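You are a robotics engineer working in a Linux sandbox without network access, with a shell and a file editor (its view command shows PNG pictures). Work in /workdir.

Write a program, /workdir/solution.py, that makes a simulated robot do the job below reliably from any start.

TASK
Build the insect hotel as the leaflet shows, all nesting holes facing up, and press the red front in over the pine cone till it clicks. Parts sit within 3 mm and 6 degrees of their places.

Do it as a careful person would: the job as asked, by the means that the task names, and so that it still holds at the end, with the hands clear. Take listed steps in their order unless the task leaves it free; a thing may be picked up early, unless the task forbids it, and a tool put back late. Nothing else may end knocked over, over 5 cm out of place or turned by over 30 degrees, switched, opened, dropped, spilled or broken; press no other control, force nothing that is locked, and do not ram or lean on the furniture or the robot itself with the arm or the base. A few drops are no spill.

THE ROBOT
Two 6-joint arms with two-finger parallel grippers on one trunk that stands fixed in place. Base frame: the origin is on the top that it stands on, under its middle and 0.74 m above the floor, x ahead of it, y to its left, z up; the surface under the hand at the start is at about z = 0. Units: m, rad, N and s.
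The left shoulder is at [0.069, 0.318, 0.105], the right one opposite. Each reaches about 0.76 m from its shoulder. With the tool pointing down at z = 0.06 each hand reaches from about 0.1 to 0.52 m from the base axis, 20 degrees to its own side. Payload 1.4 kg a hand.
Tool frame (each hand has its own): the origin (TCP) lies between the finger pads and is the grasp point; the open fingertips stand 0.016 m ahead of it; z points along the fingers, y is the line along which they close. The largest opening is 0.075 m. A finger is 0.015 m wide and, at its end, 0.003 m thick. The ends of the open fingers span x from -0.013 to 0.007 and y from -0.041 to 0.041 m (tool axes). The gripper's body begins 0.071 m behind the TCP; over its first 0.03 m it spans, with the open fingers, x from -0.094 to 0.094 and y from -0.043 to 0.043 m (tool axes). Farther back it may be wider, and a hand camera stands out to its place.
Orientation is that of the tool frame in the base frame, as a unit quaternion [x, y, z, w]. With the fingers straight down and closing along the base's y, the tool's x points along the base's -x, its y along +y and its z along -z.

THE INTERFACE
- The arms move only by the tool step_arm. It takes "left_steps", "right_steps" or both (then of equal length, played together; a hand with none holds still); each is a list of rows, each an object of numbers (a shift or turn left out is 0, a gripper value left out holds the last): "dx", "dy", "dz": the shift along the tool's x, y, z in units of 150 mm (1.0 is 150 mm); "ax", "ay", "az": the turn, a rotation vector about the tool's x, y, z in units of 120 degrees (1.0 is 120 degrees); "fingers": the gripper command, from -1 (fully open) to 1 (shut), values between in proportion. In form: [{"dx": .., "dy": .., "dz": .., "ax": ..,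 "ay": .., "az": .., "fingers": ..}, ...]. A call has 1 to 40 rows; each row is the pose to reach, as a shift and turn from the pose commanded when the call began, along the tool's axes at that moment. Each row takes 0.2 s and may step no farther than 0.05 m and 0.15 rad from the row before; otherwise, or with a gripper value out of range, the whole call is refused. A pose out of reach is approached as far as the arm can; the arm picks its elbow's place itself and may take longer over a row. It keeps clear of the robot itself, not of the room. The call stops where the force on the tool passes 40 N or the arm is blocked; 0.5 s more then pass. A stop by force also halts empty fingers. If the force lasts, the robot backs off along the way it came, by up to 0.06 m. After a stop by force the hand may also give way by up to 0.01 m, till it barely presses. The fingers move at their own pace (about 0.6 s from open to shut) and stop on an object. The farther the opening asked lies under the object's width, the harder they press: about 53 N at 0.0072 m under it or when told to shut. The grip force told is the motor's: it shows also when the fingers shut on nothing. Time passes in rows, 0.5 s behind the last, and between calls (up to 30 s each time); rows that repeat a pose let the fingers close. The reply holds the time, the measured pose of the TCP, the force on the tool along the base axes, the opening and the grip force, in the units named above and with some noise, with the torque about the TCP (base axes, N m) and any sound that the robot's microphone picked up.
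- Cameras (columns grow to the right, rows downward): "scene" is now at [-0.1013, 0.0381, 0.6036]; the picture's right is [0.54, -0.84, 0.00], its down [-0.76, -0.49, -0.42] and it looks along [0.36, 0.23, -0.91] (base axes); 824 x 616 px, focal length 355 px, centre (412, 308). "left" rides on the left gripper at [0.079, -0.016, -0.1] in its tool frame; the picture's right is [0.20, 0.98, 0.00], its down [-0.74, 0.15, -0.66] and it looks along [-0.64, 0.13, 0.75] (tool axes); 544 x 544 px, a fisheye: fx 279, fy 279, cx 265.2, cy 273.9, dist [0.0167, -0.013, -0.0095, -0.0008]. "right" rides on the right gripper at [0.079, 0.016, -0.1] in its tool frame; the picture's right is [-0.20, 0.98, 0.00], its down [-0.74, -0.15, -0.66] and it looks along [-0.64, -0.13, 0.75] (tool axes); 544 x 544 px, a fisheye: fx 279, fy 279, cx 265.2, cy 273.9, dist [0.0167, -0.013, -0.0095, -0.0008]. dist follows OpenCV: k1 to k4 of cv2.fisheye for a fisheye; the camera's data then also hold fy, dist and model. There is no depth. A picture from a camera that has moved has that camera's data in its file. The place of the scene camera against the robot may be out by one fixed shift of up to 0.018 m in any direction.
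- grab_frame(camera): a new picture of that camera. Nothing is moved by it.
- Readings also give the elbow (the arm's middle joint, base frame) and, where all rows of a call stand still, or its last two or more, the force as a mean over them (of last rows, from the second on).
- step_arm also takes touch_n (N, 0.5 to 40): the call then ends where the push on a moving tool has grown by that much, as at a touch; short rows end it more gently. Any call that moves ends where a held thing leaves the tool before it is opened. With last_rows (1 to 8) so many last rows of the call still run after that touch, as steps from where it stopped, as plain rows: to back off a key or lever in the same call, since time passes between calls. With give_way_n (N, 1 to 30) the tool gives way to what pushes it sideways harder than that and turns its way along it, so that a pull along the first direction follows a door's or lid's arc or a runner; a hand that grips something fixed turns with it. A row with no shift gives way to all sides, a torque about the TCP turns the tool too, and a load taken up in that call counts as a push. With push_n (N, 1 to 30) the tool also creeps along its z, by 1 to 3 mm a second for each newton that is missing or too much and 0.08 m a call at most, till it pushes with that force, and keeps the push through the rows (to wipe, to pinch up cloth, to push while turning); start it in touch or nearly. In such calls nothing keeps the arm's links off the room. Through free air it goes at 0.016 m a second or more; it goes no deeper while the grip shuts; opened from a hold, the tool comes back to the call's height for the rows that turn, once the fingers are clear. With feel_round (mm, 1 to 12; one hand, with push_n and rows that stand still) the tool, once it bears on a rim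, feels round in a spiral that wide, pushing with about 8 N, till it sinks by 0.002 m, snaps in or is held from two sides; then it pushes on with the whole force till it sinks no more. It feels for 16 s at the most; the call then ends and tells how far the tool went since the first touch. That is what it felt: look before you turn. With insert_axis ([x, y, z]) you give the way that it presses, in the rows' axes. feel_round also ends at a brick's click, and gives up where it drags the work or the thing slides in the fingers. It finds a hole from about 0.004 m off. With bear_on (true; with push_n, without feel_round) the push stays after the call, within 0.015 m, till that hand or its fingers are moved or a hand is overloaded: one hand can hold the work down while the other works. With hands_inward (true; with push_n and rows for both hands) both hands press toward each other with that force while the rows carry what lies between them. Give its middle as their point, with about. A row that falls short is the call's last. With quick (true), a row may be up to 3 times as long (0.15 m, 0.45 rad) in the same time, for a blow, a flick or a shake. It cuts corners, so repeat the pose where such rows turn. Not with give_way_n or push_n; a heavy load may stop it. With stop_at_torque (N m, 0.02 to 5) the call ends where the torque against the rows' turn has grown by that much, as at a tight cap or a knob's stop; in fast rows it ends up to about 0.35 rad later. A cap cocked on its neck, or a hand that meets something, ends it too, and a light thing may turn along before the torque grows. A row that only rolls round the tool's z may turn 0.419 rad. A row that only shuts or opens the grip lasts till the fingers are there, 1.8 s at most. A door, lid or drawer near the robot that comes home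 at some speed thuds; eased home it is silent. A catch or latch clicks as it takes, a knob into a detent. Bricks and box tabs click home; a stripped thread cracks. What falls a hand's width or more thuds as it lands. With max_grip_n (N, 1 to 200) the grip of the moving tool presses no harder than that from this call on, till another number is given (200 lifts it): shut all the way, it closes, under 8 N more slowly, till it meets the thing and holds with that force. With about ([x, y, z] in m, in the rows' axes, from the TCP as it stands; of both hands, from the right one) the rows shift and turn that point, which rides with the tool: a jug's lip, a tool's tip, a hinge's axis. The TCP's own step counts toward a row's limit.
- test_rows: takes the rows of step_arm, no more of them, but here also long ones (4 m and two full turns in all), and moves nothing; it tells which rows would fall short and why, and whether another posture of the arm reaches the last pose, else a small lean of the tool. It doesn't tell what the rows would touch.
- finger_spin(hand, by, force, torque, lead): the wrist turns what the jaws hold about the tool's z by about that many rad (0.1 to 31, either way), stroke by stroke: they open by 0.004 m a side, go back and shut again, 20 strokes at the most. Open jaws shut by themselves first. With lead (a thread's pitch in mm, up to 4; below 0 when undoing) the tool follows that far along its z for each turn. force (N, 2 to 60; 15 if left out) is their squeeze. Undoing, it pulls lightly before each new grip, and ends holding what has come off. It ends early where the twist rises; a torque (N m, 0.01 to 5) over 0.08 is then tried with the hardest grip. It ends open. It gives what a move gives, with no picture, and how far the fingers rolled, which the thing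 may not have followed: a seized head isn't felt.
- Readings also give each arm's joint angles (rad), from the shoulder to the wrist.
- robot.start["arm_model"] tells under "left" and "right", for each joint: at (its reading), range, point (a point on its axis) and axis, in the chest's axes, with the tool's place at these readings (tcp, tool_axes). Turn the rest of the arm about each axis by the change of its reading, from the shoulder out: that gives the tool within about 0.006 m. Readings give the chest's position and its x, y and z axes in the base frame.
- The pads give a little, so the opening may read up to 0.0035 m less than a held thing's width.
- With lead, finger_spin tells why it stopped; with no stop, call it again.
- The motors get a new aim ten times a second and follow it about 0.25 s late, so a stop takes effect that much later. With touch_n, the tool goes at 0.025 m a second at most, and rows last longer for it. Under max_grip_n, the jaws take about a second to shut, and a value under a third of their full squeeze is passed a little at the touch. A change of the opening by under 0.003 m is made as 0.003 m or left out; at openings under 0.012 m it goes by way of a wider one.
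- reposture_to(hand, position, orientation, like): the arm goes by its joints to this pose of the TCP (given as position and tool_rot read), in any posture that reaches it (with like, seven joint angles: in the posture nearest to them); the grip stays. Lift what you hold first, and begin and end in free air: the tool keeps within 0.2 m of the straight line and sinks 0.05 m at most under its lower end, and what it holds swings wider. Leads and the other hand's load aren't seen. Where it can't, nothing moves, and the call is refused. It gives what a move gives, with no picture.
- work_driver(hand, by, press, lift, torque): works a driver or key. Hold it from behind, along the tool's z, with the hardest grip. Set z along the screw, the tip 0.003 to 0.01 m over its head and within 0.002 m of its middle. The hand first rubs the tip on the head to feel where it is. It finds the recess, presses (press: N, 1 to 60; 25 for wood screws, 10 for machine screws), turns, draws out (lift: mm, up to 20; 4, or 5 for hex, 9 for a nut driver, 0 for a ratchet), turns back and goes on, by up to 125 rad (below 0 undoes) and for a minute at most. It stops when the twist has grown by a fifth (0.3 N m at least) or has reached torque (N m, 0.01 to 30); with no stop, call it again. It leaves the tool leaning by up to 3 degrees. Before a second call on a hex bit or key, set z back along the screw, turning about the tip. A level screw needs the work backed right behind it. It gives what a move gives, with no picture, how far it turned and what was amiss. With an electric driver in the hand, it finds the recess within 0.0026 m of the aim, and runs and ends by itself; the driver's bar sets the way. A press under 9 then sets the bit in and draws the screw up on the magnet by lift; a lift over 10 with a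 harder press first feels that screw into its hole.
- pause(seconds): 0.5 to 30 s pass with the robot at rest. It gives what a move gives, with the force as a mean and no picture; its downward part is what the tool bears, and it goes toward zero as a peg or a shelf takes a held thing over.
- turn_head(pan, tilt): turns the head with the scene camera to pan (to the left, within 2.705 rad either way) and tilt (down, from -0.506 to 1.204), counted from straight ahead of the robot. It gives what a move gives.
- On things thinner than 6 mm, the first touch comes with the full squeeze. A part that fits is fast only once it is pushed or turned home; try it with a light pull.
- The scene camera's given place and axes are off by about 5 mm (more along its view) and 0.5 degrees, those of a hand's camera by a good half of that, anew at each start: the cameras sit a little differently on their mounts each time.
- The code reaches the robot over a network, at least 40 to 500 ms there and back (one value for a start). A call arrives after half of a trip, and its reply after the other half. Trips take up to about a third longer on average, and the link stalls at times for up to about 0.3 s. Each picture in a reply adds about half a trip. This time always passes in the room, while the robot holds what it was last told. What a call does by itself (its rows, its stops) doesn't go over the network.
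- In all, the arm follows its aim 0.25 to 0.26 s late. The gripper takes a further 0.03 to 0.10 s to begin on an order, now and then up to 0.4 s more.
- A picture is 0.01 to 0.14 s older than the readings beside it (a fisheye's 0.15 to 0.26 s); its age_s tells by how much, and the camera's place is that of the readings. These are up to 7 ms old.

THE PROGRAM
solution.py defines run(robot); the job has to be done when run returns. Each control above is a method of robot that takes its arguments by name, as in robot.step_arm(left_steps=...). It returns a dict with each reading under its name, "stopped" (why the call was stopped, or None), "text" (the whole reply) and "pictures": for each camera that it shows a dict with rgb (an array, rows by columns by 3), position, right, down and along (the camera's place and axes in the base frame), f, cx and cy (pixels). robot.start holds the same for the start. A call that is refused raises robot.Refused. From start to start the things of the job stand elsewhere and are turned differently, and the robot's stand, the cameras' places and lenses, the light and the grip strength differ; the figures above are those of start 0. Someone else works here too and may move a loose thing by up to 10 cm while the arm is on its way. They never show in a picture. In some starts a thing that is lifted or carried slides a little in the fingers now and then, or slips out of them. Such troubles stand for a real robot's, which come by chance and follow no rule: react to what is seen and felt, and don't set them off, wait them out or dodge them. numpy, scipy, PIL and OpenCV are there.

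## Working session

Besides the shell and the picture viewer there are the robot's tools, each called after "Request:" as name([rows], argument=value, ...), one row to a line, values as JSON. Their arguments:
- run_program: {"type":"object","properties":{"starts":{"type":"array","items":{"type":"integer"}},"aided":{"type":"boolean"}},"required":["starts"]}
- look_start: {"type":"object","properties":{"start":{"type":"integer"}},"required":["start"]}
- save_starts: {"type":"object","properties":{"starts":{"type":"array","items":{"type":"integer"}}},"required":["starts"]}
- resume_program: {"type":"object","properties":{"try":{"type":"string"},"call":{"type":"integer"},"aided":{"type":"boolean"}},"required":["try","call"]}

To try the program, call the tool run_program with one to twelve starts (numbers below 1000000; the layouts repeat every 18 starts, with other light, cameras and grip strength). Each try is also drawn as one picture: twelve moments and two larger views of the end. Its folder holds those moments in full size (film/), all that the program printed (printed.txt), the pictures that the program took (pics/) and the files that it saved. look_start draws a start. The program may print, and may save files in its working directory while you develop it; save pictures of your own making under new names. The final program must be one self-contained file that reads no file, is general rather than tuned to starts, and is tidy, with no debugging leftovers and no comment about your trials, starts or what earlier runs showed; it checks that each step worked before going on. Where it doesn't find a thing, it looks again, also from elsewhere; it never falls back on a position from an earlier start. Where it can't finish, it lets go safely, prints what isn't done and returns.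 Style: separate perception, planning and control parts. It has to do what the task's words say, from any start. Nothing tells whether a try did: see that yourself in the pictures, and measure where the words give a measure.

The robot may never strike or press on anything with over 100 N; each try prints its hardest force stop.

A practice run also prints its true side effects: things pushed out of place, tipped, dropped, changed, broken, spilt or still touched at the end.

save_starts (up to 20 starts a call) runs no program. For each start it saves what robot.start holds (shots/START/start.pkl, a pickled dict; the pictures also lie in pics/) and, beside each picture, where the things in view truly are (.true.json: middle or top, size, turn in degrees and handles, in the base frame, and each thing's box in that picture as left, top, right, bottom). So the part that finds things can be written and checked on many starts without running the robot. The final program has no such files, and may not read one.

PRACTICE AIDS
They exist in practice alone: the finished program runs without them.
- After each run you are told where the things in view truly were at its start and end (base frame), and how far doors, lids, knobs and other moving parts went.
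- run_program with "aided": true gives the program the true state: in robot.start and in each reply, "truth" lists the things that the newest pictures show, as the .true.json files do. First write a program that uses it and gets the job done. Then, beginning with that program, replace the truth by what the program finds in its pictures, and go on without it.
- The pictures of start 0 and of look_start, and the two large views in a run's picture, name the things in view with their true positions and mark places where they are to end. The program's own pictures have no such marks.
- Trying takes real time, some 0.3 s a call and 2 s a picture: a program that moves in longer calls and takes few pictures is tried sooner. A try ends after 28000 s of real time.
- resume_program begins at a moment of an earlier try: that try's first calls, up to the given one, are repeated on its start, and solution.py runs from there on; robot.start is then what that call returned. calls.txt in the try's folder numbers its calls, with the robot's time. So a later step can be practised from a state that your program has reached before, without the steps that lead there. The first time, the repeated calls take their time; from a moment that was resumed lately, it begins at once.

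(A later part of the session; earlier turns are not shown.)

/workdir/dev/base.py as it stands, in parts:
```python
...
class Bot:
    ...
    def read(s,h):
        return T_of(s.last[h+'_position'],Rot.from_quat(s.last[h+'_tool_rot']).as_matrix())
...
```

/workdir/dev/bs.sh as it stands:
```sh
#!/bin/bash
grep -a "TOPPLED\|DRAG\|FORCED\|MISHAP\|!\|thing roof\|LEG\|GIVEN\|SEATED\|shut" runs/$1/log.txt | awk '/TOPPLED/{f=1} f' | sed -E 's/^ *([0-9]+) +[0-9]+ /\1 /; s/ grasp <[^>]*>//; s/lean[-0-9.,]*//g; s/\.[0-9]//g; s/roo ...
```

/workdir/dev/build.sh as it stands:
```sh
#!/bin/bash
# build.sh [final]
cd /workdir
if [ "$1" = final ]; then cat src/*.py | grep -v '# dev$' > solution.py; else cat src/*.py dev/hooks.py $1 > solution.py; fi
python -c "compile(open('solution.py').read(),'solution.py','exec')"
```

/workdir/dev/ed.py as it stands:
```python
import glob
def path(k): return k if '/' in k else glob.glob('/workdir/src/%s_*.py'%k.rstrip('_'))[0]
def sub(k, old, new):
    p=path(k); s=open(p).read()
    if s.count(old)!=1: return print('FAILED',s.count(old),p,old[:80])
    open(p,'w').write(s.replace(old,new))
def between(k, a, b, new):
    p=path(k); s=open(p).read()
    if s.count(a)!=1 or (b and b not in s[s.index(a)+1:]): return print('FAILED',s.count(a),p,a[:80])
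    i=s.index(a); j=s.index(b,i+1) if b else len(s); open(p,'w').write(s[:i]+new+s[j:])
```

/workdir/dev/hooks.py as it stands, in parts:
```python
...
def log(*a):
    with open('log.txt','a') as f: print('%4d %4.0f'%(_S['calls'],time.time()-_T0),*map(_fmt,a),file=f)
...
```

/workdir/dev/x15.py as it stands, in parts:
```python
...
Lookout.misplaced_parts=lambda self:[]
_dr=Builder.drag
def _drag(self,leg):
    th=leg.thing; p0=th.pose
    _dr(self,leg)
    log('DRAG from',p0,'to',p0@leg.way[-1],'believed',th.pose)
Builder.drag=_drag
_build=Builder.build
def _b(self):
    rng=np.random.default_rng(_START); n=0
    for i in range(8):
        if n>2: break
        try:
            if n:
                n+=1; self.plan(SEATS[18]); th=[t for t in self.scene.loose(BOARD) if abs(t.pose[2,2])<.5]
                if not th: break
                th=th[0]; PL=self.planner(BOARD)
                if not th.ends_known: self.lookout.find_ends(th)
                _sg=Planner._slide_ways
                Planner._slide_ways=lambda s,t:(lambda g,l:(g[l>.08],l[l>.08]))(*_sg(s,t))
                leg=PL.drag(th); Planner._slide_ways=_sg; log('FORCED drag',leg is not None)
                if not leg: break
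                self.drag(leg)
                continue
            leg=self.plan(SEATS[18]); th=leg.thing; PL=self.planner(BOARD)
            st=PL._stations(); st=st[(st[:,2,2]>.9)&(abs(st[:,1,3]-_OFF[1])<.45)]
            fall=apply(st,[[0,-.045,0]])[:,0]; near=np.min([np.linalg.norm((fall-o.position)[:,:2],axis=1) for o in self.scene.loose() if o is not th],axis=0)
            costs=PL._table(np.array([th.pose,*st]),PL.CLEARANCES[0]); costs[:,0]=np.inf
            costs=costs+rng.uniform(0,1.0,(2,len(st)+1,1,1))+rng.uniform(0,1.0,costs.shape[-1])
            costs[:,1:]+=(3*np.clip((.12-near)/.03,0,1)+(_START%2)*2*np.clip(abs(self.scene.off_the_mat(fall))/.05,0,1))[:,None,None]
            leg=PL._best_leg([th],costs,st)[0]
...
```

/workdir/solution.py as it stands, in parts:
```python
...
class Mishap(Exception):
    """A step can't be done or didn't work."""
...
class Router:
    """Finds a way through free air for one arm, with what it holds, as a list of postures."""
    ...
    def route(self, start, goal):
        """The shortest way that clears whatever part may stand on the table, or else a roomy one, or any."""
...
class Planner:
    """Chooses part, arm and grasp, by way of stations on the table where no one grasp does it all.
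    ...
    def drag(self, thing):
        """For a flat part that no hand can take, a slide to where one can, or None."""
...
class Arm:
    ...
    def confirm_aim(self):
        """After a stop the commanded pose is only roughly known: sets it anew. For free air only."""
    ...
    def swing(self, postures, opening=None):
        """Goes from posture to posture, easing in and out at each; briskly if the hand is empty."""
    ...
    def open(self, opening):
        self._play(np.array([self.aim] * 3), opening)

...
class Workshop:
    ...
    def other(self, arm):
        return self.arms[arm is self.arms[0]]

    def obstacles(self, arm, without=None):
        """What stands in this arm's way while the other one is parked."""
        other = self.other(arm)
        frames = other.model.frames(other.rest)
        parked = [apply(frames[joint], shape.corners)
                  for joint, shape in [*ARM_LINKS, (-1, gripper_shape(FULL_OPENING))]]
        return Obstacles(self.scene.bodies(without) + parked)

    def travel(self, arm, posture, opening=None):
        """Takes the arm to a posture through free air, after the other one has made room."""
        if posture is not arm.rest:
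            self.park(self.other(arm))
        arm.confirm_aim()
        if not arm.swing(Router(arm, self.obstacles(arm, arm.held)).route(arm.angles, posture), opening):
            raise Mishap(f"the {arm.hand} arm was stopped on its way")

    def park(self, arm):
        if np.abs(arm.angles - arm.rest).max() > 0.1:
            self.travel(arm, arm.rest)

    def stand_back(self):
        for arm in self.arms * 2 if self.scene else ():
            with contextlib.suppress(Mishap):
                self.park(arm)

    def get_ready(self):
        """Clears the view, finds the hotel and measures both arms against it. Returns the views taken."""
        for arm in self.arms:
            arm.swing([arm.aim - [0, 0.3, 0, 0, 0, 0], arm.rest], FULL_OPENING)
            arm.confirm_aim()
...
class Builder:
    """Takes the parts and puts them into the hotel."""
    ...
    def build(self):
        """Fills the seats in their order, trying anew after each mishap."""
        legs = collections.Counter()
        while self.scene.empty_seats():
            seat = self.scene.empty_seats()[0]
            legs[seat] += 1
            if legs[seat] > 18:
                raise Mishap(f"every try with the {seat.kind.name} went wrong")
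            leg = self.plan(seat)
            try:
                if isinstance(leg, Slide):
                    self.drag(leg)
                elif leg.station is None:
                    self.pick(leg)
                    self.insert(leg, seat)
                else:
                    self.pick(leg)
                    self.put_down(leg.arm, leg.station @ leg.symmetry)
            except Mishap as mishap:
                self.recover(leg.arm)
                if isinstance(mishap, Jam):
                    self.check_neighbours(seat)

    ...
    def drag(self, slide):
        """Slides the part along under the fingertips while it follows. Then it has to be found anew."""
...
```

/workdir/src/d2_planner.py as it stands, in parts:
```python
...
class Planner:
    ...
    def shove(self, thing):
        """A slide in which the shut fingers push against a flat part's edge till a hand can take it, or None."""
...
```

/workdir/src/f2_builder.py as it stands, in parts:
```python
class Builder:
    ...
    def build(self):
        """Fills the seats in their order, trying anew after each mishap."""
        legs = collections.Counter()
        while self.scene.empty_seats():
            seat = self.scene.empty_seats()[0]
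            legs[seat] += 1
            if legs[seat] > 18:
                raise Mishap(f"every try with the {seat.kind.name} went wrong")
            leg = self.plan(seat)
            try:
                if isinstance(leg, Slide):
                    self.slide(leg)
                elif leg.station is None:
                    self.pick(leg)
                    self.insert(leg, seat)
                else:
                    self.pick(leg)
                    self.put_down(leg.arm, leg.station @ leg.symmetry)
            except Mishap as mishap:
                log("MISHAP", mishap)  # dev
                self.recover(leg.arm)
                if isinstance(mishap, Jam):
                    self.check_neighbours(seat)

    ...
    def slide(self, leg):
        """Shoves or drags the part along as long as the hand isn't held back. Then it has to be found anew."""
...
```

```bash
cd /workdir; cat src/e_control.py; grep -a "!" runs/045_start311/log.txt | cut -c1-250 | tail -8
```

```text
# =============================================================================
# Control
# =============================================================================

class Arm:
    """One arm: its readings, its moves and what it holds (`held`, at the pose `grip` in the tool's axes).

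    `setbacks` are tool poses at which something went wrong for it.
    """

    STIFFNESS = np.array([80.0, 80.0, 80.0, 10.0, 10.0, 10.0])
    FRICTION = np.array([3.0, 4.5, 4.0, 4.0, 4.5, 4.0]) / 1000

    def __init__(self, robot, hand):
        self.robot, self.hand, self.reply = robot, hand, robot.start
        self.kinematics = Kinematics(hand, robot.start)
        self.model = Calibration(self.kinematics, inverse(self.reading) @ View(self.picture()).pose)
        self.rest = np.array([1.3 if hand == "left" else -1.3, -0.1, 0, -0.15, 0, 0])
        self.aim, self.aim_is_known = self.angles, False
        self.trim, self.drag = np.zeros(6), np.zeros(6)
        self.held = self.grip = None
        self.span, self.sounds, self.setbacks = 0.0, "", []

    @property
    def reading(self):
        return make_pose(self.reply[self.hand + "_position"],
                         Rotation.from_quat(self.reply[self.hand + "_tool_rot"]).as_matrix())

    @property
    def angles(self):
        return self.kinematics.angles(self.reading)

    @property
    def tool(self):
        return self.model.tool(self.angles)

    @property
    def opening(self):
        return self.reply[self.hand + "_width"]

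    def has_heard_a_click(self):
        return "snap" in self.sounds or "click" in self.sounds

    def has_lost_its_load(self):
        if self.reply["stopped"]:
            self.reply = self.robot.pause(seconds=1.0)
        return self.opening < self.span - 4.5 * MM

    def picture(self):
        return self.robot.grab_frame(camera=self.hand)["pictures"][self.hand]

    def _play(self, postures, opening=None, **options):
        """Commands one posture a row. Tells whether the robot went through all of them."""
        postures = np.clip(postures, self.kinematics.limits[0] + 0.01, self.kinematics.limits[1] - 0.01)
        for first in range(0, len(postures), 40):
            part = postures[first:first + 40]
            changes = difference(inverse(self.kinematics.tool(self.aim)) @ self.kinematics.tool(part), np.eye(4))
            rows = [dict(zip(("dx", "dy", "dz", "ax", "ay", "az"), row))
                    for row in (changes / np.repeat([0.15, 120 * DEG], 3)).tolist()]
            if opening is not None:
                rows[0]["fingers"] = float(np.clip(1 - 2 * opening / FULL_OPENING, -1, 1))
            try:
                self.reply = self.robot.step_arm(**{self.hand + "_steps": rows}, **options)
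            except self.robot.Refused as refusal:
                raise Mishap(f"a move of the {self.hand} arm was refused") from refusal
            self.aim = part[-1]
            self.sounds += str(self.reply.get("heard") or "")
            trace_call(self, len(rows))  # dev
            if self.reply["stopped"] or any("out of reach" in key for key in self.reply):
                self.aim, self.aim_is_known, self.drag = self.angles, False, np.zeros(6)
                return False
        return True

    def confirm_aim(self):
        """After a stop the commanded pose is only roughly known: sets it anew. For free air only."""
        if not self.aim_is_known:
            pose = self.kinematics.tool(self.aim)
            with contextlib.suppress(self.robot.Refused):
                self.reply = self.robot.reposture_to(
                    hand=self.hand, position=pose[:3, 3].tolist(), like=self.reply[self.hand + "_joint angles"],
                    orientation=Rotation.from_matrix(pose[:3, :3]).as_quat().tolist())
                self.aim_is_known = True

    def exertion(self, angles, point, force):
        """How far beyond these angles the soft joints must be commanded to exert the force at the point."""
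        return self.kinematics.torques(angles, point, force) / self.STIFFNESS

    def _sag(self, angles):
        if not self.held:
            return np.zeros(6)
        return self.exertion(angles, (self.kinematics.tool(angles) @ self.grip)[:3, 3], [0, 0, self.held.kind.weight])

    def swing(self, postures, opening=None):
        """Goes from posture to posture, easing in and out at each; briskly if the hand is empty."""
        self.trim, self.drag = np.zeros(6), np.zeros(6)
        rows = [self.aim]
        for posture in postures:
            start, end = rows[-1], posture + self._sag(posture)
            tools = self.kinematics.tool(np.linspace(start, end, 21))
            distance, angle = gap(tools[1:], tools[:-1])
            count = 2 + int(20 * np.pi / 2 * max(distance.max() / (0.024 if self.held else 0.045), angle.max() / 0.14))
            rows += [start + (end - start) * (1 - np.cos(np.pi * (row + 1) / count)) / 2 for row in range(count)]
        return self._play(np.array(rows[1:] + rows[-1:]), opening)

    def glide(self, tools, pace=3 * MM, opening=None):
        """Takes the tool slowly along straight lines through these true poses, by `pace` a row.

        Each joint is commanded ahead by as much as its friction holds it back.
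        """
        postures = [self.aim - self.trim - self._sag(self.aim) - self.FRICTION * self.drag]
        for tool in tools:
            if self.kinematics.margin(self.model.angles(tool)) < -0.02:
                raise Mishap("a pose is out of reach")
            start = self.model.tool(postures[-1])
            distance, angle = gap(tool, start)
            count = 1 + int(max(distance, 0.08 * angle) / pace)
            changes = np.outer(np.arange(1, count + 1) / count, difference(tool, start))
            postures += list(self.model.angles(nudged(start, changes)))
        rows = []
        for before, posture in zip(postures, postures[1:]):
            self.drag = np.clip(self.drag + (posture - before) / 0.003, -1, 1)
            rows.append(posture + self.trim + self._sag(posture) + self.FRICTION * self.drag)
        return self._play(np.array(rows + rows[-1:]), opening)

    def settle(self, tool, point, tolerance=2 * MM):
        """Corrects the command until a point (in the tool's axes) is within tolerance of where this pose puts it."""
        wanted = self.model.angles(tool)
        for _ in range(3):
            if np.linalg.norm(apply(self.tool, point) - apply(tool, point)) < tolerance:
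                return
            correction = np.clip(0.6 * (wanted - self.angles), -0.02, 0.02)
            self.trim = self.trim + correction
            self._play(np.array([self.aim + correction] * 2))

    def relax(self):
        """Commands the arm to where it is, so that it presses on nothing."""
        self.swing([self.angles])

    def open(self, opening):
        self._play(np.array([self.aim] * 3), opening)

    def shut(self, squeeze=200):
        self._play(np.array([self.aim] * 4), 0.0, max_grip_n=squeeze)
        self.span = self.opening

    def bear_down(self, angles, point, forces):
        """From these angles pushes the point (in the tool's axes) with each force in turn, without leaning the tool."""
        point = apply(self.kinematics.tool(angles), point)
        rows = [self.aim]
        for force in forces:
            end = angles + self.exertion(angles, point, force)
            rows += list(np.linspace(rows[-1], end, 2 + int(np.abs(end - rows[-1]).max() / 0.025))[1:])
        return self._play(np.array(rows[1:] + rows[-1:]))
 585 2549   ! right 26 right hand out of reach, approached as far as the arm can: row 20 (row 20: the arm would meet the robot's body; short by 0.007 m and 0.122 rad)
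 599 2598   ! right 26 right hand out of reach, approached as far as the arm can: row 20 (row 20: the arm would meet the robot's body; short by 0.006 m and 0.122 rad)
 613 2647   ! right 26 right hand out of reach, approached as far as the arm can: row 20 (row 20: the arm would meet the robot's body; short by 0.006 m and 0.122 rad)
 627 2696   ! right 26 right hand out of reach, approached as far as the arm can: row 20 (row 20: the arm would meet the robot's body; short by 0.006 m and 0.122 rad)
 641 2745   ! right 28 right hand out of reach, approached as far as the arm can: row 20 (row 20: the arm would meet the robot's body; short by 0.004 m and 0.105 rad)
 655 2792   ! right 26 right hand out of reach, approached as far as the arm can: row 20 (row 20: the arm would meet the robot's body; short by 0.006 m and 0.122 rad)
```

```bash
cd /workdir; python - <<'E'
exec(open('dev/ed.py').read())
between('f1','    def travel(self, arm, posture, opening=None):','    def park(self, arm):','''    def travel(self, arm, posture, opening=None):
        """Takes the arm to a posture through free air, after the other one has made room.

        An empty hand that finds no way out of a tight corner goes back the way it came.
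        """
        if posture is not arm.rest:
            self.park(self.other(arm))
        arm.confirm_aim()
        router = Router(arm, self.obstacles(arm, arm.held))
        try:
            way = router.route(arm.angles, posture)
        except Mishap:
            if arm.held:
                raise
            way = [*arm.trail[::-1], *router.route(arm.trail[0], posture)]
        arm.trail = [arm.angles]
        if not arm.swing(way, opening):
            raise Mishap(f"the {arm.hand} arm was stopped on its way")
        arm.trail += list(way)

''')
sub('e','''    `setbacks` are tool poses at which something went wrong for it.''','''    `setbacks` are tool poses at which something went wrong for it, `trail` holds the postures of its last trip.''')
sub('e','''        self.span, self.sounds, self.setbacks = 0.0, "", []''','''        self.span, self.sounds, self.setbacks, self.trail = 0.0, "", [], [self.rest]''')
sub('f2','legs[seat] > 18','legs[seat] > 28')
s=open('dev/x15.py').read()
s=s.replace("_dr=Builder.drag","_dr=Builder.slide").replace("Builder.drag=_drag","Builder.slide=_drag").replace("log('DRAG from'","log('DRAG',leg.opening*1e3,'from'")
s=s.replace("if n>2: break","if n>1: break")
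a=s.index("                _sg=Planner._slide_ways"); b=s.index("                if not leg: break")
s=s[:a]+"                leg=PL.shove(th); log('FORCED shove',leg is not None)\n"+s[b:]
s=s.replace("self.drag(leg)","self.slide(leg)")
open('dev/x16.py','w').write(s)
E
bash dev/build.sh dev/x16.py; tail -32 solution.py | head -22; cat src/*.py | grep -v '# dev$' | awk 'length>120'
```

```text
_build=Builder.build
def _b(self):
    rng=np.random.default_rng(_START); n=0
    for i in range(8):
        if n>1: break
        try:
            if n:
                n+=1; self.plan(SEATS[18]); th=[t for t in self.scene.loose(BOARD) if abs(t.pose[2,2])<.5]
                if not th: break
                th=th[0]; PL=self.planner(BOARD)
                if not th.ends_known: self.lookout.find_ends(th)
                leg=PL.shove(th); log('FORCED shove',leg is not None)
                if not leg: break
                self.slide(leg)
                continue
            leg=self.plan(SEATS[18]); th=leg.thing; PL=self.planner(BOARD)
            st=PL._stations(); st=st[(st[:,2,2]>.9)&(abs(st[:,1,3]-_OFF[1])<.45)]
            fall=apply(st,[[0,-.045,0]])[:,0]; near=np.min([np.linalg.norm((fall-o.position)[:,:2],axis=1) for o in self.scene.loose() if o is not th],axis=0)
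            costs=PL._table(np.array([th.pose,*st]),PL.CLEARANCES[0]); costs[:,0]=np.inf
            costs=costs+rng.uniform(0,1.0,(2,len(st)+1,1,1))+rng.uniform(0,1.0,costs.shape[-1])
            costs[:,1:]+=(3*np.clip((.12-near)/.03,0,1)+(_START%2)*2*np.clip(abs(self.scene.off_the_mat(fall))/.05,0,1))[:,None,None]
            leg=PL._best_leg([th],costs,st)[0]
```

```bash
cd /workdir; cat >> dev/x16.py <<'E'
import time as _t
_T0=_t.time(); _pl=Builder.plan
def _plan(self,seat):
    if _t.time()-_T0>1400: raise Mishap('experiment over')
    return _pl(self,seat)
Builder.plan=_plan
E
bash dev/build.sh dev/x16.py
```

```text
(no output)
```

Request:
run_program(starts=[320,321,322,323,325,327,329,331])

```text
start 320: the program ran to its end; ended at 693 s after 205 calls; force stops 0; side effects: none; picture: runs/046_start320/film.png
truly, at the start (base frame, m): short divider middle [0.4, -0.145, 0.038], turned 0.0 degrees; long divider middle [0.4, -0.205, 0.038], turned 0.0 degrees; bamboo tube middle [0.168, 0.341, 0.034], turned -52.0 degrees; bamboo tube middle [0.217, 0.408, 0.046], turned 146.0 degrees; bamboo tube middle [0.179, 0.031, 0.034], turned -179.0 degrees; bamboo tube middle [0.186, 0.189, 0.034], turned -173.0 degrees; bamboo tube middle [0.305, 0.37, 0.046], turned 110.0 degrees; bamboo tube middle [0.292, 0.459, 0.012], turned 2.0 degrees; bamboo tube middle [0.354, 0.271, 0.046], turned 11.0 degrees; bamboo tube middle [0.305, 0.19, 0.046], turned -100.0 degrees; drilled block middle [0.283, -0.253, 0.046], turned -176.0 degrees; drilled block middle [0.16, 0.112, 0.034], turned -136.0 degrees; drilled block middle [0.177, -0.131, 0.034], turned -48.0 degrees; nesting brick middle [0.261, -0.354, 0.046], turned -174.0 degrees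; reed bundle middle [0.385, 0.19, 0.046], turned -90.0 degrees; pine cone middle [0.448, 0.189, 0.033], turned 158.0 degrees
truly, at the end (base frame, m): short divider middle [0.4, -0.145, 0.038], turned 0.0 degrees; long divider middle [0.4, -0.205, 0.038], turned 0.0 degrees; bamboo tube middle [0.168, 0.341, 0.034], turned -52.0 degrees; bamboo tube middle [0.217, 0.408, 0.046], turned 146.0 degrees; bamboo tube middle [0.179, 0.031, 0.034], turned -179.0 degrees; bamboo tube middle [0.186, 0.189, 0.034], turned -173.0 degrees; bamboo tube middle [0.305, 0.37, 0.046], turned 110.0 degrees; bamboo tube middle [0.292, 0.459, 0.012], turned 2.0 degrees; bamboo tube middle [0.354, 0.271, 0.046], turned 11.0 degrees; bamboo tube middle [0.305, 0.19, 0.046], turned -100.0 degrees; drilled block middle [0.283, -0.253, 0.046], turned -177.0 degrees; drilled block middle [0.16, 0.112, 0.034], turned -136.0 degrees; drilled block middle [0.177, -0.131, 0.034], turned -48.0 degrees; nesting brick middle [0.261, -0.354, 0.046], turned -174.0 degrees; reed bundle middle [0.385, 0.19, 0.046], turned -90.0 degrees; pine cone middle [0.448, 0.189, 0.033], turned 158.0 degrees

start 321: the program ran to its end; ended at 1137 s after 264 calls; force stops 0; side effects: none; picture: runs/046_start321/film.png
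truly, at the start (base frame, m): short divider middle [0.4, -0.145, 0.038], turned 0.0 degrees; long divider middle [0.4, -0.205, 0.038], turned 0.0 degrees; bamboo tube middle [0.224, 0.41, 0.046], turned 102.0 degrees; bamboo tube middle [0.174, 0.315, 0.012], turned -83.0 degrees; bamboo tube middle [0.151, 0.213, 0.034], turned 89.0 degrees; bamboo tube middle [0.185, 0.142, 0.034], turned 49.0 degrees; bamboo tube middle [0.305, 0.37, 0.046], turned 110.0 degrees; bamboo tube middle [0.305, 0.31, 0.046], turned 160.0 degrees; bamboo tube middle [0.305, 0.25, 0.046], turned -150.0 degrees; bamboo tube middle [0.305, 0.19, 0.046], turned -100.0 degrees; drilled block middle [0.179, -0.215, 0.039], turned 53.0 degrees; drilled block middle [0.165, -0.075, 0.034], turned -128.0 degrees; drilled block middle [0.271, -0.196, 0.046], turned -145.0 degrees; nesting brick middle [0.173, -0.283, 0.034], turned -89.0 degrees; reed bundle middle [0.385, 0.19, 0.046], turned -90.0 degrees; pine cone middle [0.458, 0.195, 0.033], turned -90.0 degrees
truly, at the end (base frame, m): short divider middle [0.4, -0.145, 0.038], turned 0.0 degrees; long divider middle [0.4, -0.205, 0.038], turned 0.0 degrees; bamboo tube middle [0.224, 0.41, 0.046], turned 102.0 degrees; bamboo tube middle [0.174, 0.315, 0.012], turned -83.0 degrees; bamboo tube middle [0.151, 0.213, 0.034], turned 89.0 degrees; bamboo tube middle [0.35, 0.151, 0.046], turned 31.0 degrees; bamboo tube middle [0.305, 0.37, 0.046], turned 110.0 degrees; bamboo tube middle [0.305, 0.31, 0.046], turned 160.0 degrees; bamboo tube middle [0.305, 0.25, 0.046], turned -150.0 degrees; bamboo tube middle [0.305, 0.19, 0.046], turned -100.0 degrees; drilled block middle [0.179, -0.215, 0.039], turned 53.0 degrees; drilled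 block middle [0.409, -0.074, 0.046], turned -60.0 degrees; drilled block middle [0.271, -0.196, 0.046], turned -145.0 degrees; nesting brick middle [0.173, -0.283, 0.034], turned -89.0 degrees; reed bundle middle [0.385, 0.19, 0.046], turned -90.0 degrees; pine cone middle [0.458, 0.195, 0.033], turned -90.0 degrees
Stopped: no roof board is to be found within reach. Not put in: roof board.

start 322: the program ran to its end; ended at 1003 s after 350 calls; force stops 0; side effects: none; picture: runs/046_start322/film.png
truly, at the start (base frame, m): short divider middle [0.4, -0.195, 0.038], turned 0.0 degrees; long divider middle [0.4, -0.255, 0.038], turned 0.0 degrees; bamboo tube middle [0.191, 0.255, 0.034], turned -8.0 degrees; bamboo tube middle [0.194, 0.311, 0.034], turned 28.0 degrees; bamboo tube middle [0.186, 0.048, 0.034], turned 33.0 degrees; bamboo tube middle [0.16, 0.151, 0.012], turned -77.0 degrees; bamboo tube middle [0.331, 0.414, 0.012], turned 4.0 degrees; bamboo tube middle [0.305, 0.26, 0.046], turned 160.0 degrees; bamboo tube middle [0.35, 0.198, 0.046], turned 31.0 degrees; bamboo tube middle [0.305, 0.14, 0.046], turned -100.0 degrees; drilled block middle [0.171, -0.232, 0.034], turned -154.0 degrees; drilled block middle [0.158, -0.173, 0.012], turned 111.0 degrees; drilled block middle [0.252, -0.31, 0.046], turned -90.0 degrees; nesting brick middle [0.271, -0.443, 0.044], turned 117.0 degrees; reed bundle middle [0.383, 0.119, 0.046], turned 79.0 degrees; pine cone middle [0.461, 0.124, 0.033], turned 60.0 degrees
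truly, at the end (base frame, m): short divider middle [0.4, -0.195, 0.038], turned 0.0 degrees; long divider middle [0.4, -0.255, 0.038], turned 0.0 degrees; bamboo tube middle [0.191, 0.255, 0.034], turned -8.0 degrees; bamboo tube middle [0.194, 0.311, 0.034], turned 28.0 degrees; bamboo tube middle [0.186, 0.048, 0.034], turned 33.0 degrees; bamboo tube middle [0.16, 0.151, 0.012], turned -77.0 degrees; bamboo tube middle [0.331, 0.414, 0.012], turned 4.0 degrees; bamboo tube middle [0.305, 0.26, 0.046], turned 160.0 degrees; bamboo tube middle [0.35, 0.198, 0.046], turned 31.0 degrees; bamboo tube middle [0.305, 0.14, 0.046], turned -100.0 degrees; drilled block middle [0.171, -0.232, 0.034], turned -154.0 degrees; drilled block middle [0.158, -0.173, 0.012], turned 111.0 degrees; drilled block middle [0.252, -0.31, 0.046], turned -90.0 degrees; nesting brick middle [0.271, -0.443, 0.044], turned 117.0 degrees; reed bundle middle [0.383, 0.119, 0.046], turned 79.0 degrees; pine cone middle [0.461, 0.124, 0.033], turned 60.0 degrees
Stopped: experiment over. Not put in: roof board.

start 323: the program ran to its end; ended at 562 s after 176 calls; force stops 0; side effects: none; picture: runs/046_start323/film.png
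truly, at the start (base frame, m): short divider middle [0.4, -0.145, 0.038], turned 0.0 degrees; long divider middle [0.4, -0.205, 0.038], turned 0.0 degrees; bamboo tube middle [0.217, 0.414, 0.046], turned 28.0 degrees; bamboo tube middle [0.149, 0.038, 0.034], turned -76.0 degrees; bamboo tube middle [0.152, 0.304, 0.034], turned 122.0 degrees; bamboo tube middle [0.305, 0.37, 0.046], turned 110.0 degrees; bamboo tube middle [0.353, 0.309, 0.046], turned -16.0 degrees; bamboo tube middle [0.305, 0.25, 0.046], turned -150.0 degrees; bamboo tube middle [0.48, 0.252, 0.046], turned -99.0 degrees; drilled block middle [0.151, -0.212, 0.034], turned 22.0 degrees; drilled block middle [0.157, -0.066, 0.034], turned 158.0 degrees; drilled block middle [0.282, -0.147, 0.046], turned 96.0 degrees; nesting brick middle [0.227, -0.304, 0.046], turned -22.0 degrees; reed bundle middle [0.385, 0.19, 0.046], turned -90.0 degrees; pine cone middle [0.465, 0.168, 0.033], turned -97.0 degrees; roof board middle [0.4, -0.274, 0.052], turned 0.0 degrees
truly, at the end (base frame, m): short divider middle [0.4, -0.145, 0.038], turned 0.0 degrees; long divider middle [0.4, -0.205, 0.038], turned 0.0 degrees; bamboo tube middle [0.217, 0.414, 0.046], turned 28.0 degrees; bamboo tube middle [0.148, 0.375, 0.034], turned 70.0 degrees; bamboo tube middle [0.149, 0.038, 0.034], turned -76.0 degrees; bamboo tube middle [0.152, 0.304, 0.034], turned 122.0 degrees; bamboo tube middle [0.305, 0.37, 0.046], turned 110.0 degrees; bamboo tube middle [0.353, 0.309, 0.046], turned -16.0 degrees; bamboo tube middle [0.305, 0.25, 0.046], turned -150.0 degrees; bamboo tube middle [0.48, 0.252, 0.046], turned -99.0 degrees; drilled block middle [0.151, -0.212, 0.034], turned 22.0 degrees; drilled block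 middle [0.157, -0.066, 0.034], turned 158.0 degrees; drilled block middle [0.282, -0.147, 0.046], turned 96.0 degrees; nesting brick middle [0.274, -0.335, 0.046], turned -23.0 degrees; reed bundle middle [0.385, 0.19, 0.046], turned -90.0 degrees; pine cone middle [0.465, 0.168, 0.033], turned -97.0 degrees

start 325: the program ran to its end; ended at 836 s after 265 calls; force stops 0; side effects: none; picture: runs/046_start325/film.png
truly, at the start (base frame, m): short divider middle [0.4, 0.055, 0.038], turned 0.0 degrees; long divider middle [0.4, -0.005, 0.038], turned 0.0 degrees; bamboo tube middle [0.164, 0.567, 0.034], turned 38.0 degrees; bamboo tube middle [0.233, 0.613, 0.046], turned 91.0 degrees; bamboo tube middle [0.164, 0.478, 0.012], turned 90.0 degrees; bamboo tube middle [0.17, 0.422, 0.012], turned -88.0 degrees; bamboo tube middle [0.342, 0.611, 0.046], turned -37.0 degrees; bamboo tube middle [0.533, 0.525, 0.012], turned 90.0 degrees; bamboo tube middle [0.305, 0.45, 0.046], turned -150.0 degrees; bamboo tube middle [0.288, 0.082, 0.046], turned 119.0 degrees; drilled block middle [0.145, 0.121, 0.034], turned -174.0 degrees; drilled block middle [0.176, 0.2, 0.034], turned -41.0 degrees; drilled block middle [0.158, -0.019, 0.034], turned -170.0 degrees; nesting brick middle [0.244, -0.166, 0.046], turned 66.0 degrees; reed bundle middle [0.367, 0.363, 0.046], turned -137.0 degrees; pine cone middle [0.444, 0.356, 0.033], turned -112.0 degrees
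truly, at the end (base frame, m): short divider middle [0.4, 0.055, 0.038], turned 0.0 degrees; long divider middle [0.4, -0.005, 0.038], turned 0.0 degrees; bamboo tube middle [0.164, 0.478, 0.012], turned 90.0 degrees; bamboo tube middle [0.17, 0.422, 0.012], turned -88.0 degrees; bamboo tube middle [0.342, 0.611, 0.046], turned -37.0 degrees; bamboo tube middle [0.533, 0.525, 0.012], turned 90.0 degrees; bamboo tube middle [0.305, 0.45, 0.046], turned -150.0 degrees; bamboo tube middle [0.288, 0.082, 0.046], turned 119.0 degrees; drilled block middle [0.145, 0.121, 0.034], turned -174.0 degrees; drilled block middle [0.176, 0.2, 0.034], turned -41.0 degrees; drilled block middle [0.158, -0.019, 0.034], turned -170.0 degrees; nesting brick middle [0.244, -0.166, 0.046], turned 66.0 degrees; reed bundle middle [0.367, 0.363, 0.046], turned -136.0 degrees; pine cone middle [0.444, 0.356, 0.033], turned -112.0 degrees; roof board middle [0.4, -0.078, 0.051], turned 0.0 degrees; roof board middle [0.401, 0.166, 0.053], turned -135.0 degrees

start 327: the program ran to its end; ended at 787 s after 238 calls; force stops 0; side effects: none; picture: runs/046_start327/film.png
truly, at the start (base frame, m): short divider middle [0.4, -0.145, 0.038], turned 0.0 degrees; long divider middle [0.4, -0.205, 0.038], turned 0.0 degrees; bamboo tube middle [0.164, 0.316, 0.034], turned -5.0 degrees; bamboo tube middle [0.193, 0.013, 0.034], turned -16.0 degrees; bamboo tube middle [0.173, 0.107, 0.034], turned -147.0 degrees; bamboo tube middle [0.375, 0.435, 0.034], turned 80.0 degrees; bamboo tube middle [0.332, 0.417, 0.046], turned -77.0 degrees; bamboo tube middle [0.339, 0.249, 0.046], turned -88.0 degrees; bamboo tube middle [0.305, 0.19, 0.046], turned -100.0 degrees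; drilled block middle [0.269, -0.129, 0.046], turned -5.0 degrees; drilled block middle [0.175, -0.068, 0.034], turned -159.0 degrees; drilled block middle [0.172, -0.143, 0.034], turned -96.0 degrees; nesting brick middle [0.215, -0.27, 0.046], turned 56.0 degrees; reed bundle middle [0.385, 0.19, 0.046], turned -90.0 degrees; pine cone middle [0.469, 0.187, 0.033], turned 16.0 degrees; roof board middle [0.4, -0.274, 0.052], turned 0.0 degrees
truly, at the end (base frame, m): short divider middle [0.4, -0.145, 0.038], turned 0.0 degrees; long divider middle [0.4, -0.205, 0.038], turned 0.0 degrees; bamboo tube middle [0.169, 0.374, 0.034], turned 24.0 degrees; bamboo tube middle [0.164, 0.316, 0.034], turned -5.0 degrees; bamboo tube middle [0.193, 0.013, 0.034], turned -16.0 degrees; bamboo tube middle [0.173, 0.107, 0.034], turned -147.0 degrees; bamboo tube middle [0.375, 0.435, 0.034], turned 80.0 degrees; bamboo tube middle [0.332, 0.417, 0.046], turned -77.0 degrees; bamboo tube middle [0.339, 0.249, 0.046], turned -88.0 degrees; bamboo tube middle [0.305, 0.19, 0.046], turned -100.0 degrees; drilled block middle [0.269, -0.129, 0.046], turned -5.0 degrees; drilled block middle [0.175, -0.068, 0.034], turned -159.0 degrees; drilled block middle [0.172, -0.143, 0.034], turned -96.0 degrees; nesting brick middle [0.215, -0.27, 0.046], turned 56.0 degrees; reed bundle middle [0.385, 0.19, 0.046], turned -90.0 degrees; pine cone middle [0.469, 0.187, 0.033], turned 16.0 degrees

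start 329: the program ran to its end; ended at 1116 s after 317 calls; force stops 0; side effects: none; picture: runs/046_start329/film.png
truly, at the start (base frame, m): short divider middle [0.4, -0.145, 0.038], turned 0.0 degrees; long divider middle [0.4, -0.205, 0.038], turned 0.0 degrees; bamboo tube middle [0.165, 0.315, 0.012], turned -90.0 degrees; bamboo tube middle [0.15, 0.097, 0.034], turned -106.0 degrees; bamboo tube middle [0.173, 0.153, 0.012], turned 91.0 degrees; bamboo tube middle [0.301, 0.463, 0.012], turned -179.0 degrees; bamboo tube middle [0.305, 0.31, 0.046], turned 160.0 degrees; bamboo tube middle [0.305, 0.25, 0.046], turned -150.0 degrees; bamboo tube middle [0.305, 0.19, 0.046], turned -100.0 degrees; drilled block middle [0.166, -0.027, 0.034], turned 60.0 degrees; drilled block middle [0.165, -0.207, 0.025], turned 93.0 degrees; drilled block middle [0.145, 0.044, 0.034], turned 104.0 degrees; nesting brick middle [0.243, -0.44, 0.025], turned 11.0 degrees; reed bundle middle [0.375, 0.199, 0.046], turned -172.0 degrees; pine cone middle [0.458, 0.195, 0.033], turned -90.0 degrees; roof board middle [0.4, -0.274, 0.052], turned 0.0 degrees
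truly, at the end (base frame, m): short divider middle [0.4, -0.145, 0.038], turned 0.0 degrees; long divider middle [0.4, -0.205, 0.038], turned 0.0 degrees; bamboo tube middle [0.171, 0.4, 0.034], turned -75.0 degrees; bamboo tube middle [0.165, 0.315, 0.012], turned -90.0 degrees; bamboo tube middle [0.15, 0.097, 0.034], turned -106.0 degrees; bamboo tube middle [0.173, 0.153, 0.012], turned 91.0 degrees; bamboo tube middle [0.301, 0.463, 0.012], turned -179.0 degrees; bamboo tube middle [0.305, 0.31, 0.046], turned 160.0 degrees; bamboo tube middle [0.305, 0.25, 0.046], turned -150.0 degrees; bamboo tube middle [0.305, 0.19, 0.046], turned -100.0 degrees; drilled block middle [0.166, -0.027, 0.034], turned 60.0 degrees; drilled block middle [0.275, -0.135, 0.037], turned 30.0 degrees; drilled block middle [0.145, 0.044, 0.034], turned 104.0 degrees; nesting brick middle [0.242, -0.44, 0.025], turned 11.0 degrees; reed bundle middle [0.375, 0.199, 0.046], turned -172.0 degrees; pine cone middle [0.458, 0.195, 0.033], turned -90.0 degrees
Stopped: experiment over. Not put in: roof board.

start 331: the program ran to its end; ended at 1043 s after 295 calls; force stops 0; side effects: none; picture: runs/046_start331/film.png
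truly, at the start (base frame, m): short divider middle [0.4, 0.055, 0.038], turned 0.0 degrees; long divider middle [0.4, -0.005, 0.038], turned 0.0 degrees; bamboo tube middle [0.245, 0.57, 0.046], turned -90.0 degrees; bamboo tube middle [0.189, 0.577, 0.034], turned 83.0 degrees; bamboo tube middle [0.212, 0.361, 0.046], turned -50.0 degrees; bamboo tube middle [0.158, 0.432, 0.034], turned 146.0 degrees; bamboo tube middle [0.277, 0.664, 0.012], turned -177.0 degrees; bamboo tube middle [0.536, 0.557, 0.012], turned -90.0 degrees; bamboo tube middle [0.288, 0.344, 0.046], turned 21.0 degrees; bamboo tube middle [0.305, 0.39, 0.046], turned -100.0 degrees; drilled block middle [0.154, 0.213, 0.034], turned 153.0 degrees; drilled block middle [0.248, 0.057, 0.046], turned -111.0 degrees; drilled block middle [0.161, 0.077, 0.034], turned 140.0 degrees; nesting brick middle [0.174, -0.08, 0.04], turned -132.0 degrees; reed bundle middle [0.373, 0.364, 0.046], turned -122.0 degrees; pine cone middle [0.458, 0.395, 0.033], turned -90.0 degrees
truly, at the end (base frame, m): short divider middle [0.4, 0.055, 0.038], turned 0.0 degrees; long divider middle [0.4, -0.005, 0.038], turned 0.0 degrees; bamboo tube middle [0.245, 0.57, 0.046], turned -90.0 degrees; bamboo tube middle [0.212, 0.361, 0.046], turned -50.0 degrees; bamboo tube middle [0.158, 0.432, 0.034], turned 146.0 degrees; bamboo tube middle [0.536, 0.557, 0.012], turned -90.0 degrees; bamboo tube middle [0.288, 0.344, 0.046], turned 21.0 degrees; bamboo tube middle [0.305, 0.39, 0.046], turned -100.0 degrees; drilled block middle [0.154, 0.213, 0.034], turned 153.0 degrees; drilled block middle [0.248, 0.057, 0.046], turned -111.0 degrees; drilled block middle [0.161, 0.077, 0.034], turned 140.0 degrees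; nesting brick middle [0.174, -0.08, 0.04], turned -131.0 degrees; reed bundle middle [0.373, 0.364, 0.046], turned -122.0 degrees; pine cone middle [0.458, 0.395, 0.033], turned -90.0 degrees; roof board middle [0.398, -0.074, 0.052], turned 0.0 degrees; roof board middle [0.402, 0.168, 0.053], turned -135.0 degrees
```

```bash
cd /workdir; bash dev/build.sh final; for s in 320 321 322 323 325 327 329 331; do echo "== $s"; bash dev/bs.sh 046_start$s | grep -a "TOPPLED\|DRAG\|MISHAP\|GIVEN\|SEATED\|thing B\|FORCED\|!" | sed 's/believed.*//' | cut -c1-130 | head -34; done
```

```text
== 320
82 TOPPLED <425 -416 39 yaw0 >
91 thing B <425 -447 10 yaw-0 LYING> False
115 FORCED shove True
129 DRAG 0 from <425 -447 10 yaw-0 LYING> to <338 -471 10 yaw-0 LYING> 
137 thing B <343 -465 11 yaw-179 LYING> False
204 SEATED B 007 [09 -06 10 -05 -01 20] 72
== 321
77 TOPPLED <181 39 39 yaw90 >
95 thing B <197 39 26 yaw-90 DOWN> False
177 MISHAP no plan for B
186 thing B <197 39 25 yaw-90 DOWN> False
198 MISHAP no plan for B
263 MISHAP no plan for B
263 GIVEN UP no B is to be found within reach
== 322
108 TOPPLED <149 -459 39 yaw-90 >
117 thing B <133 -469 12 yaw75 LYING> False
141 FORCED shove True
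152 DRAG 0 from <133 -469 12 yaw75 LYING> to <162 -477 12 yaw75 LYING> 
160 thing B <156 -472 11 yaw-102 LYING> False
242 MISHAP the B doesn't go in
283 MISHAP the B doesn't go in
340 MISHAP the B doesn't go in
348 GIVEN UP experiment over
== 323
91 TOPPLED <452 -431 39 yaw180 >
100 thing B <451 -401 20 yaw-174 > False
124 FORCED shove False
175 SEATED B 007 [0 -0 1 9 4 0] 63
== 325
74 TOPPLED <301 -243 39 yaw0 >
85 thing B <301 -276 11 yaw179 LYING> False
111 FORCED shove True
122 DRAG 0 from <301 -276 11 yaw179 LYING> to <426 -312 11 yaw179 LYING> 
134 thing B <423 -300 11 yaw-179 LYING> False
157 DRAG 0 from <423 -300 11 yaw-179 LYING> to <452 -295 11 yaw-179 LYING> 
169 thing B <446 -297 11 yaw0 LYING> False
193 DRAG 0 from <446 -297 11 yaw0 LYING> to <430 -229 11 yaw0 LYING> 
203 thing B <438 -236 12 yaw178 LYING> False
263 SEATED B 057 [1 -0 0 -12 11 4] 91
== 327
109 TOPPLED <186 -424 39 yaw-90 >
122 thing B <160 -424 9 yaw-89 LYING> False
146 FORCED shove True
157 DRAG 0 from <160 -424 9 yaw-89 LYING> to <147 -472 9 yaw-89 LYING> 
165 thing B <148 -465 10 yaw86 LYING> False
237 SEATED B 064 [0 0 2 6 -0 -0] 80
== 329
78 TOPPLED <282 -274 51 yaw-60 >
89 thing B <244 -292 23 yaw-60 LYING> False
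115 FORCED shove False
161 MISHAP the fingers don't get down to the nesting brick
179 MISHAP the fingers don't get down to the nesting brick
199 MISHAP the fingers didn't close on the nesting brick
211 thing B <244 -292 23 yaw-60 LYING> False
229 MISHAP the fingers don't get down to the nesting brick
251 MISHAP the fingers didn't close on the nesting brick
263 thing B <244 -292 23 yaw-60 LYING> False
283 MISHAP the fingers didn't close on the nesting brick
295 thing B <244 -292 23 yaw-60 LYING> False
316 MISHAP the fingers didn't close on the nesting brick
316 GIVEN UP experiment over
== 331
98 TOPPLED <227 -227 39 yaw150 >
109 thing B <251 -203 19 yaw161 LYING> False
135 FORCED shove True
143 DRAG 0 from <251 -203 19 yaw161 LYING> to <431 -264 19 yaw161 LYING> 
153 thing B <270 -211 18 yaw162 LYING> False
179 DRAG 0 from <270 -211 18 yaw162 LYING> to <432 -263 18 yaw162 LYING> 
191 thing B <430 -217 13 yaw3 LYING> False
246 MISHAP the fingers didn't close on the B
256 thing B <280 -138 86 yaw39 LYING> True
293 SEATED B 041 [0 -0 -0 -0 10 -0] 99
```

```bash
cd /workdir; grep -a "brick\|at grasp\|shut" runs/046_start329/log.txt | grep -av marks | cut -c1-230 | head -60
```

```text
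  60  222   examined nesting brick <251.7 -429.0 24.2 yaw-77.7 lean-10.8,79.1 LYING> 0.694 0.989 0.971
  60  363   thing nesting brick <251.7 -429.0 24.2 yaw-77.7 lean79.2,10.8 LYING> False
  72  534 at grasp [-0.47 -0.31 -1.88] 
  73  537 shut 8.7 8.6 [-0.17 -0.52 -1.98 0.99 2.53 1.18]
  89  581   thing nesting brick <251.7 -429.0 24.2 yaw-77.7 lean79.2,10.8 LYING> False
 132  819 at grasp [0.43 0.43 -0.15] 
 133  821 shut 23.9 24 [-0.5 0.2 -0.7 0.5 5.3 -3.8]
 155  923 LEG nesting brick right <251.7 -429.0 24.2 yaw-77.7 lean79.2,10.8 LYING> grasp <251.5 -428.0 32.1 yaw100.8 lean0.1,-0.6 DOWN> to <342.8 -424.1 24.5 yaw0.0 lean90.0,0.0 LYING>
 157  931 closely nesting brick <252.3 -431.6 27.4 yaw-133.3 lean79.2,10.6 LYING> 0.488 0.933 30 149 [0.6 -2.5 3.3 -22.0 31.8 -3.1] 62
 160  935 at grasp [0.5 0.1 26.7] 
 161  937 MISHAP the fingers don't get down to the nesting brick
 173 1005 LEG nesting brick right <252.3 -431.6 27.4 yaw-133.3 lean79.2,10.6 LYING> grasp <251.6 -426.6 33.7 yaw101.9 lean3.8,-31.2 DOWN> to <357.9 -439.1 24.5 yaw150.0 lean-60.0,30.0 LYING>
 175 1014 closely nesting brick <251.0 -430.2 30.7 yaw-107.2 lean79.9,9.9 LYING> 0.597 0.933 30 149 [-1.4 1.3 3.3 -47.3 -6.1 -11.7] 70
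 178 1018 at grasp [3.2 -6.8 24.0] 
 179 1019 MISHAP the fingers don't get down to the nesting brick
 191 1091 LEG nesting brick right <251.0 -430.2 30.7 yaw-107.2 lean79.9,9.9 LYING> grasp <250.9 -427.9 38.4 yaw-79.2 lean2.1,-24.2 DOWN> to <447.9 -438.6 24.5 yaw150.0 lean-60.0,30.0 LYING>
 193 1101 closely nesting brick <249.7 -427.9 35.6 yaw-105.4 lean78.3,11.6 LYING> 0.73 0.967 30 126 [-1.3 2.3 4.9 27.9 -8.4 29.2] 78
 196 1104 at grasp [0.27 0.52 -0.98] 
 197 1105 shut 72.8 68 [0.26 0.82 -1.29 0.89 1.56 1.73]
 199 1107 forget nesting brick <249.7 -427.9 35.6 yaw-105.4 lean78.3,11.6 LYING>
 199 1107 MISHAP the fingers didn't close on the nesting brick
 211 1137   examined nesting brick <250.9 -429.3 25.1 yaw-4.8 lean-11.6,78.4 LYING> 0.72 1 1
 211 1137   thing nesting brick <250.9 -429.3 25.1 yaw-4.8 lean78.4,11.6 LYING> False
 223 1189 LEG nesting brick right <250.9 -429.3 25.1 yaw-4.8 lean78.4,11.6 LYING> grasp <251.2 -431.1 33.0 yaw101.7 lean-3.7,19.5 DOWN> to <447.9 -438.6 24.5 yaw-30.0 lean60.0,-30.0 LYING>
 225 1198 closely nesting brick <248.1 -431.5 25.2 yaw-47.5 lean78.5,11.5 LYING> 0.562 0.933 30 126 [-2.8 -2.2 0.1 -4.6 0.7 -1.2] 90
 228 1202 at grasp [9.4 3.1 26.4] 
 229 1204 MISHAP the fingers don't get down to the nesting brick
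 241 1257 LEG nesting brick right <248.1 -431.5 25.2 yaw-47.5 lean78.5,11.5 LYING> grasp <247.3 -427.9 32.3 yaw101.5 lean4.2,-19.9 DOWN> to <342.8 -424.1 24.5 yaw90.0 lean0.0,90.0 LYING>
 243 1264 closely nesting brick <251.0 -431.0 30.7 yaw-97.0 lean79.4,10.5 LYING> 0.591 0.933 30 149 [3.0 0.5 5.5 -57.0 11.7 -17.4] 98
 248 1269 at grasp [0.32 -0.63 2.61] 
 249 1270 shut 72.8 68 [0.52 -0.72 2.60 -2.46 0.29 0.02]
 251 1272 forget nesting brick <251.0 -431.0 30.7 yaw-97.0 lean79.4,10.5 LYING>
 251 1272 MISHAP the fingers didn't close on the nesting brick
 263 1302   examined nesting brick <251.1 -429.6 24.9 yaw-56.1 lean-11.2,78.8 LYING> 0.693 1 1
 263 1302   thing nesting brick <251.1 -429.6 24.9 yaw-56.1 lean78.8,11.2 LYING> False
 275 1352 LEG nesting brick right <251.1 -429.6 24.9 yaw-56.1 lean78.8,11.2 LYING> grasp <250.7 -427.8 32.7 yaw-78.8 lean3.9,-19.8 DOWN> to <447.9 -438.6 24.5 yaw150.0 lean-60.0,30.0 LYING>
 277 1362 closely nesting brick <248.6 -428.4 25.1 yaw89.8 lean78.7,11.3 LYING> 0.625 1 30 126 [-2.5 1.2 0.3 6.2 2.0 1.1] 110
 280 1366 at grasp [1.14 -0.04 -0.24] 
 281 1367 shut 72.8 68 [1.6 0.1 -0.3 1.8 -6.8 1.3]
 283 1369 forget nesting brick <248.6 -428.4 25.1 yaw89.8 lean78.7,11.3 LYING>
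 283 1369 MISHAP the fingers didn't close on the nesting brick
 295 1398   examined nesting brick <249.7 -430.0 25.0 yaw-63.9 lean-11.6,78.4 LYING> 0.698 1 1
 295 1398   thing nesting brick <249.7 -430.0 25.0 yaw-63.9 lean78.4,11.6 LYING> False
 307 1448 LEG nesting brick right <249.7 -430.0 25.0 yaw-63.9 lean78.4,11.6 LYING> grasp <248.9 -426.4 32.1 yaw101.6 lean4.0,-19.7 DOWN> to <342.8 -424.1 24.5 yaw90.0 lean0.0,90.0 LYING>
 309 1456 closely nesting brick <250.0 -430.7 30.8 yaw-102.2 lean79.4,10.5 LYING> 0.603 0.933 30 149 [0.3 -0.7 5.9 -61.1 14.2 -17.7] 122
 313 1460 at grasp [-0.08 1.41 -1.25] 
 314 1462 shut 72.8 68 [-0.18 1.52 -1.45 -2.12 3.03 -2.36]
 316 1464 forget nesting brick <250.0 -430.7 30.8 yaw-102.2 lean79.4,10.5 LYING>
 316 1464 MISHAP the fingers didn't close on the nesting brick
```

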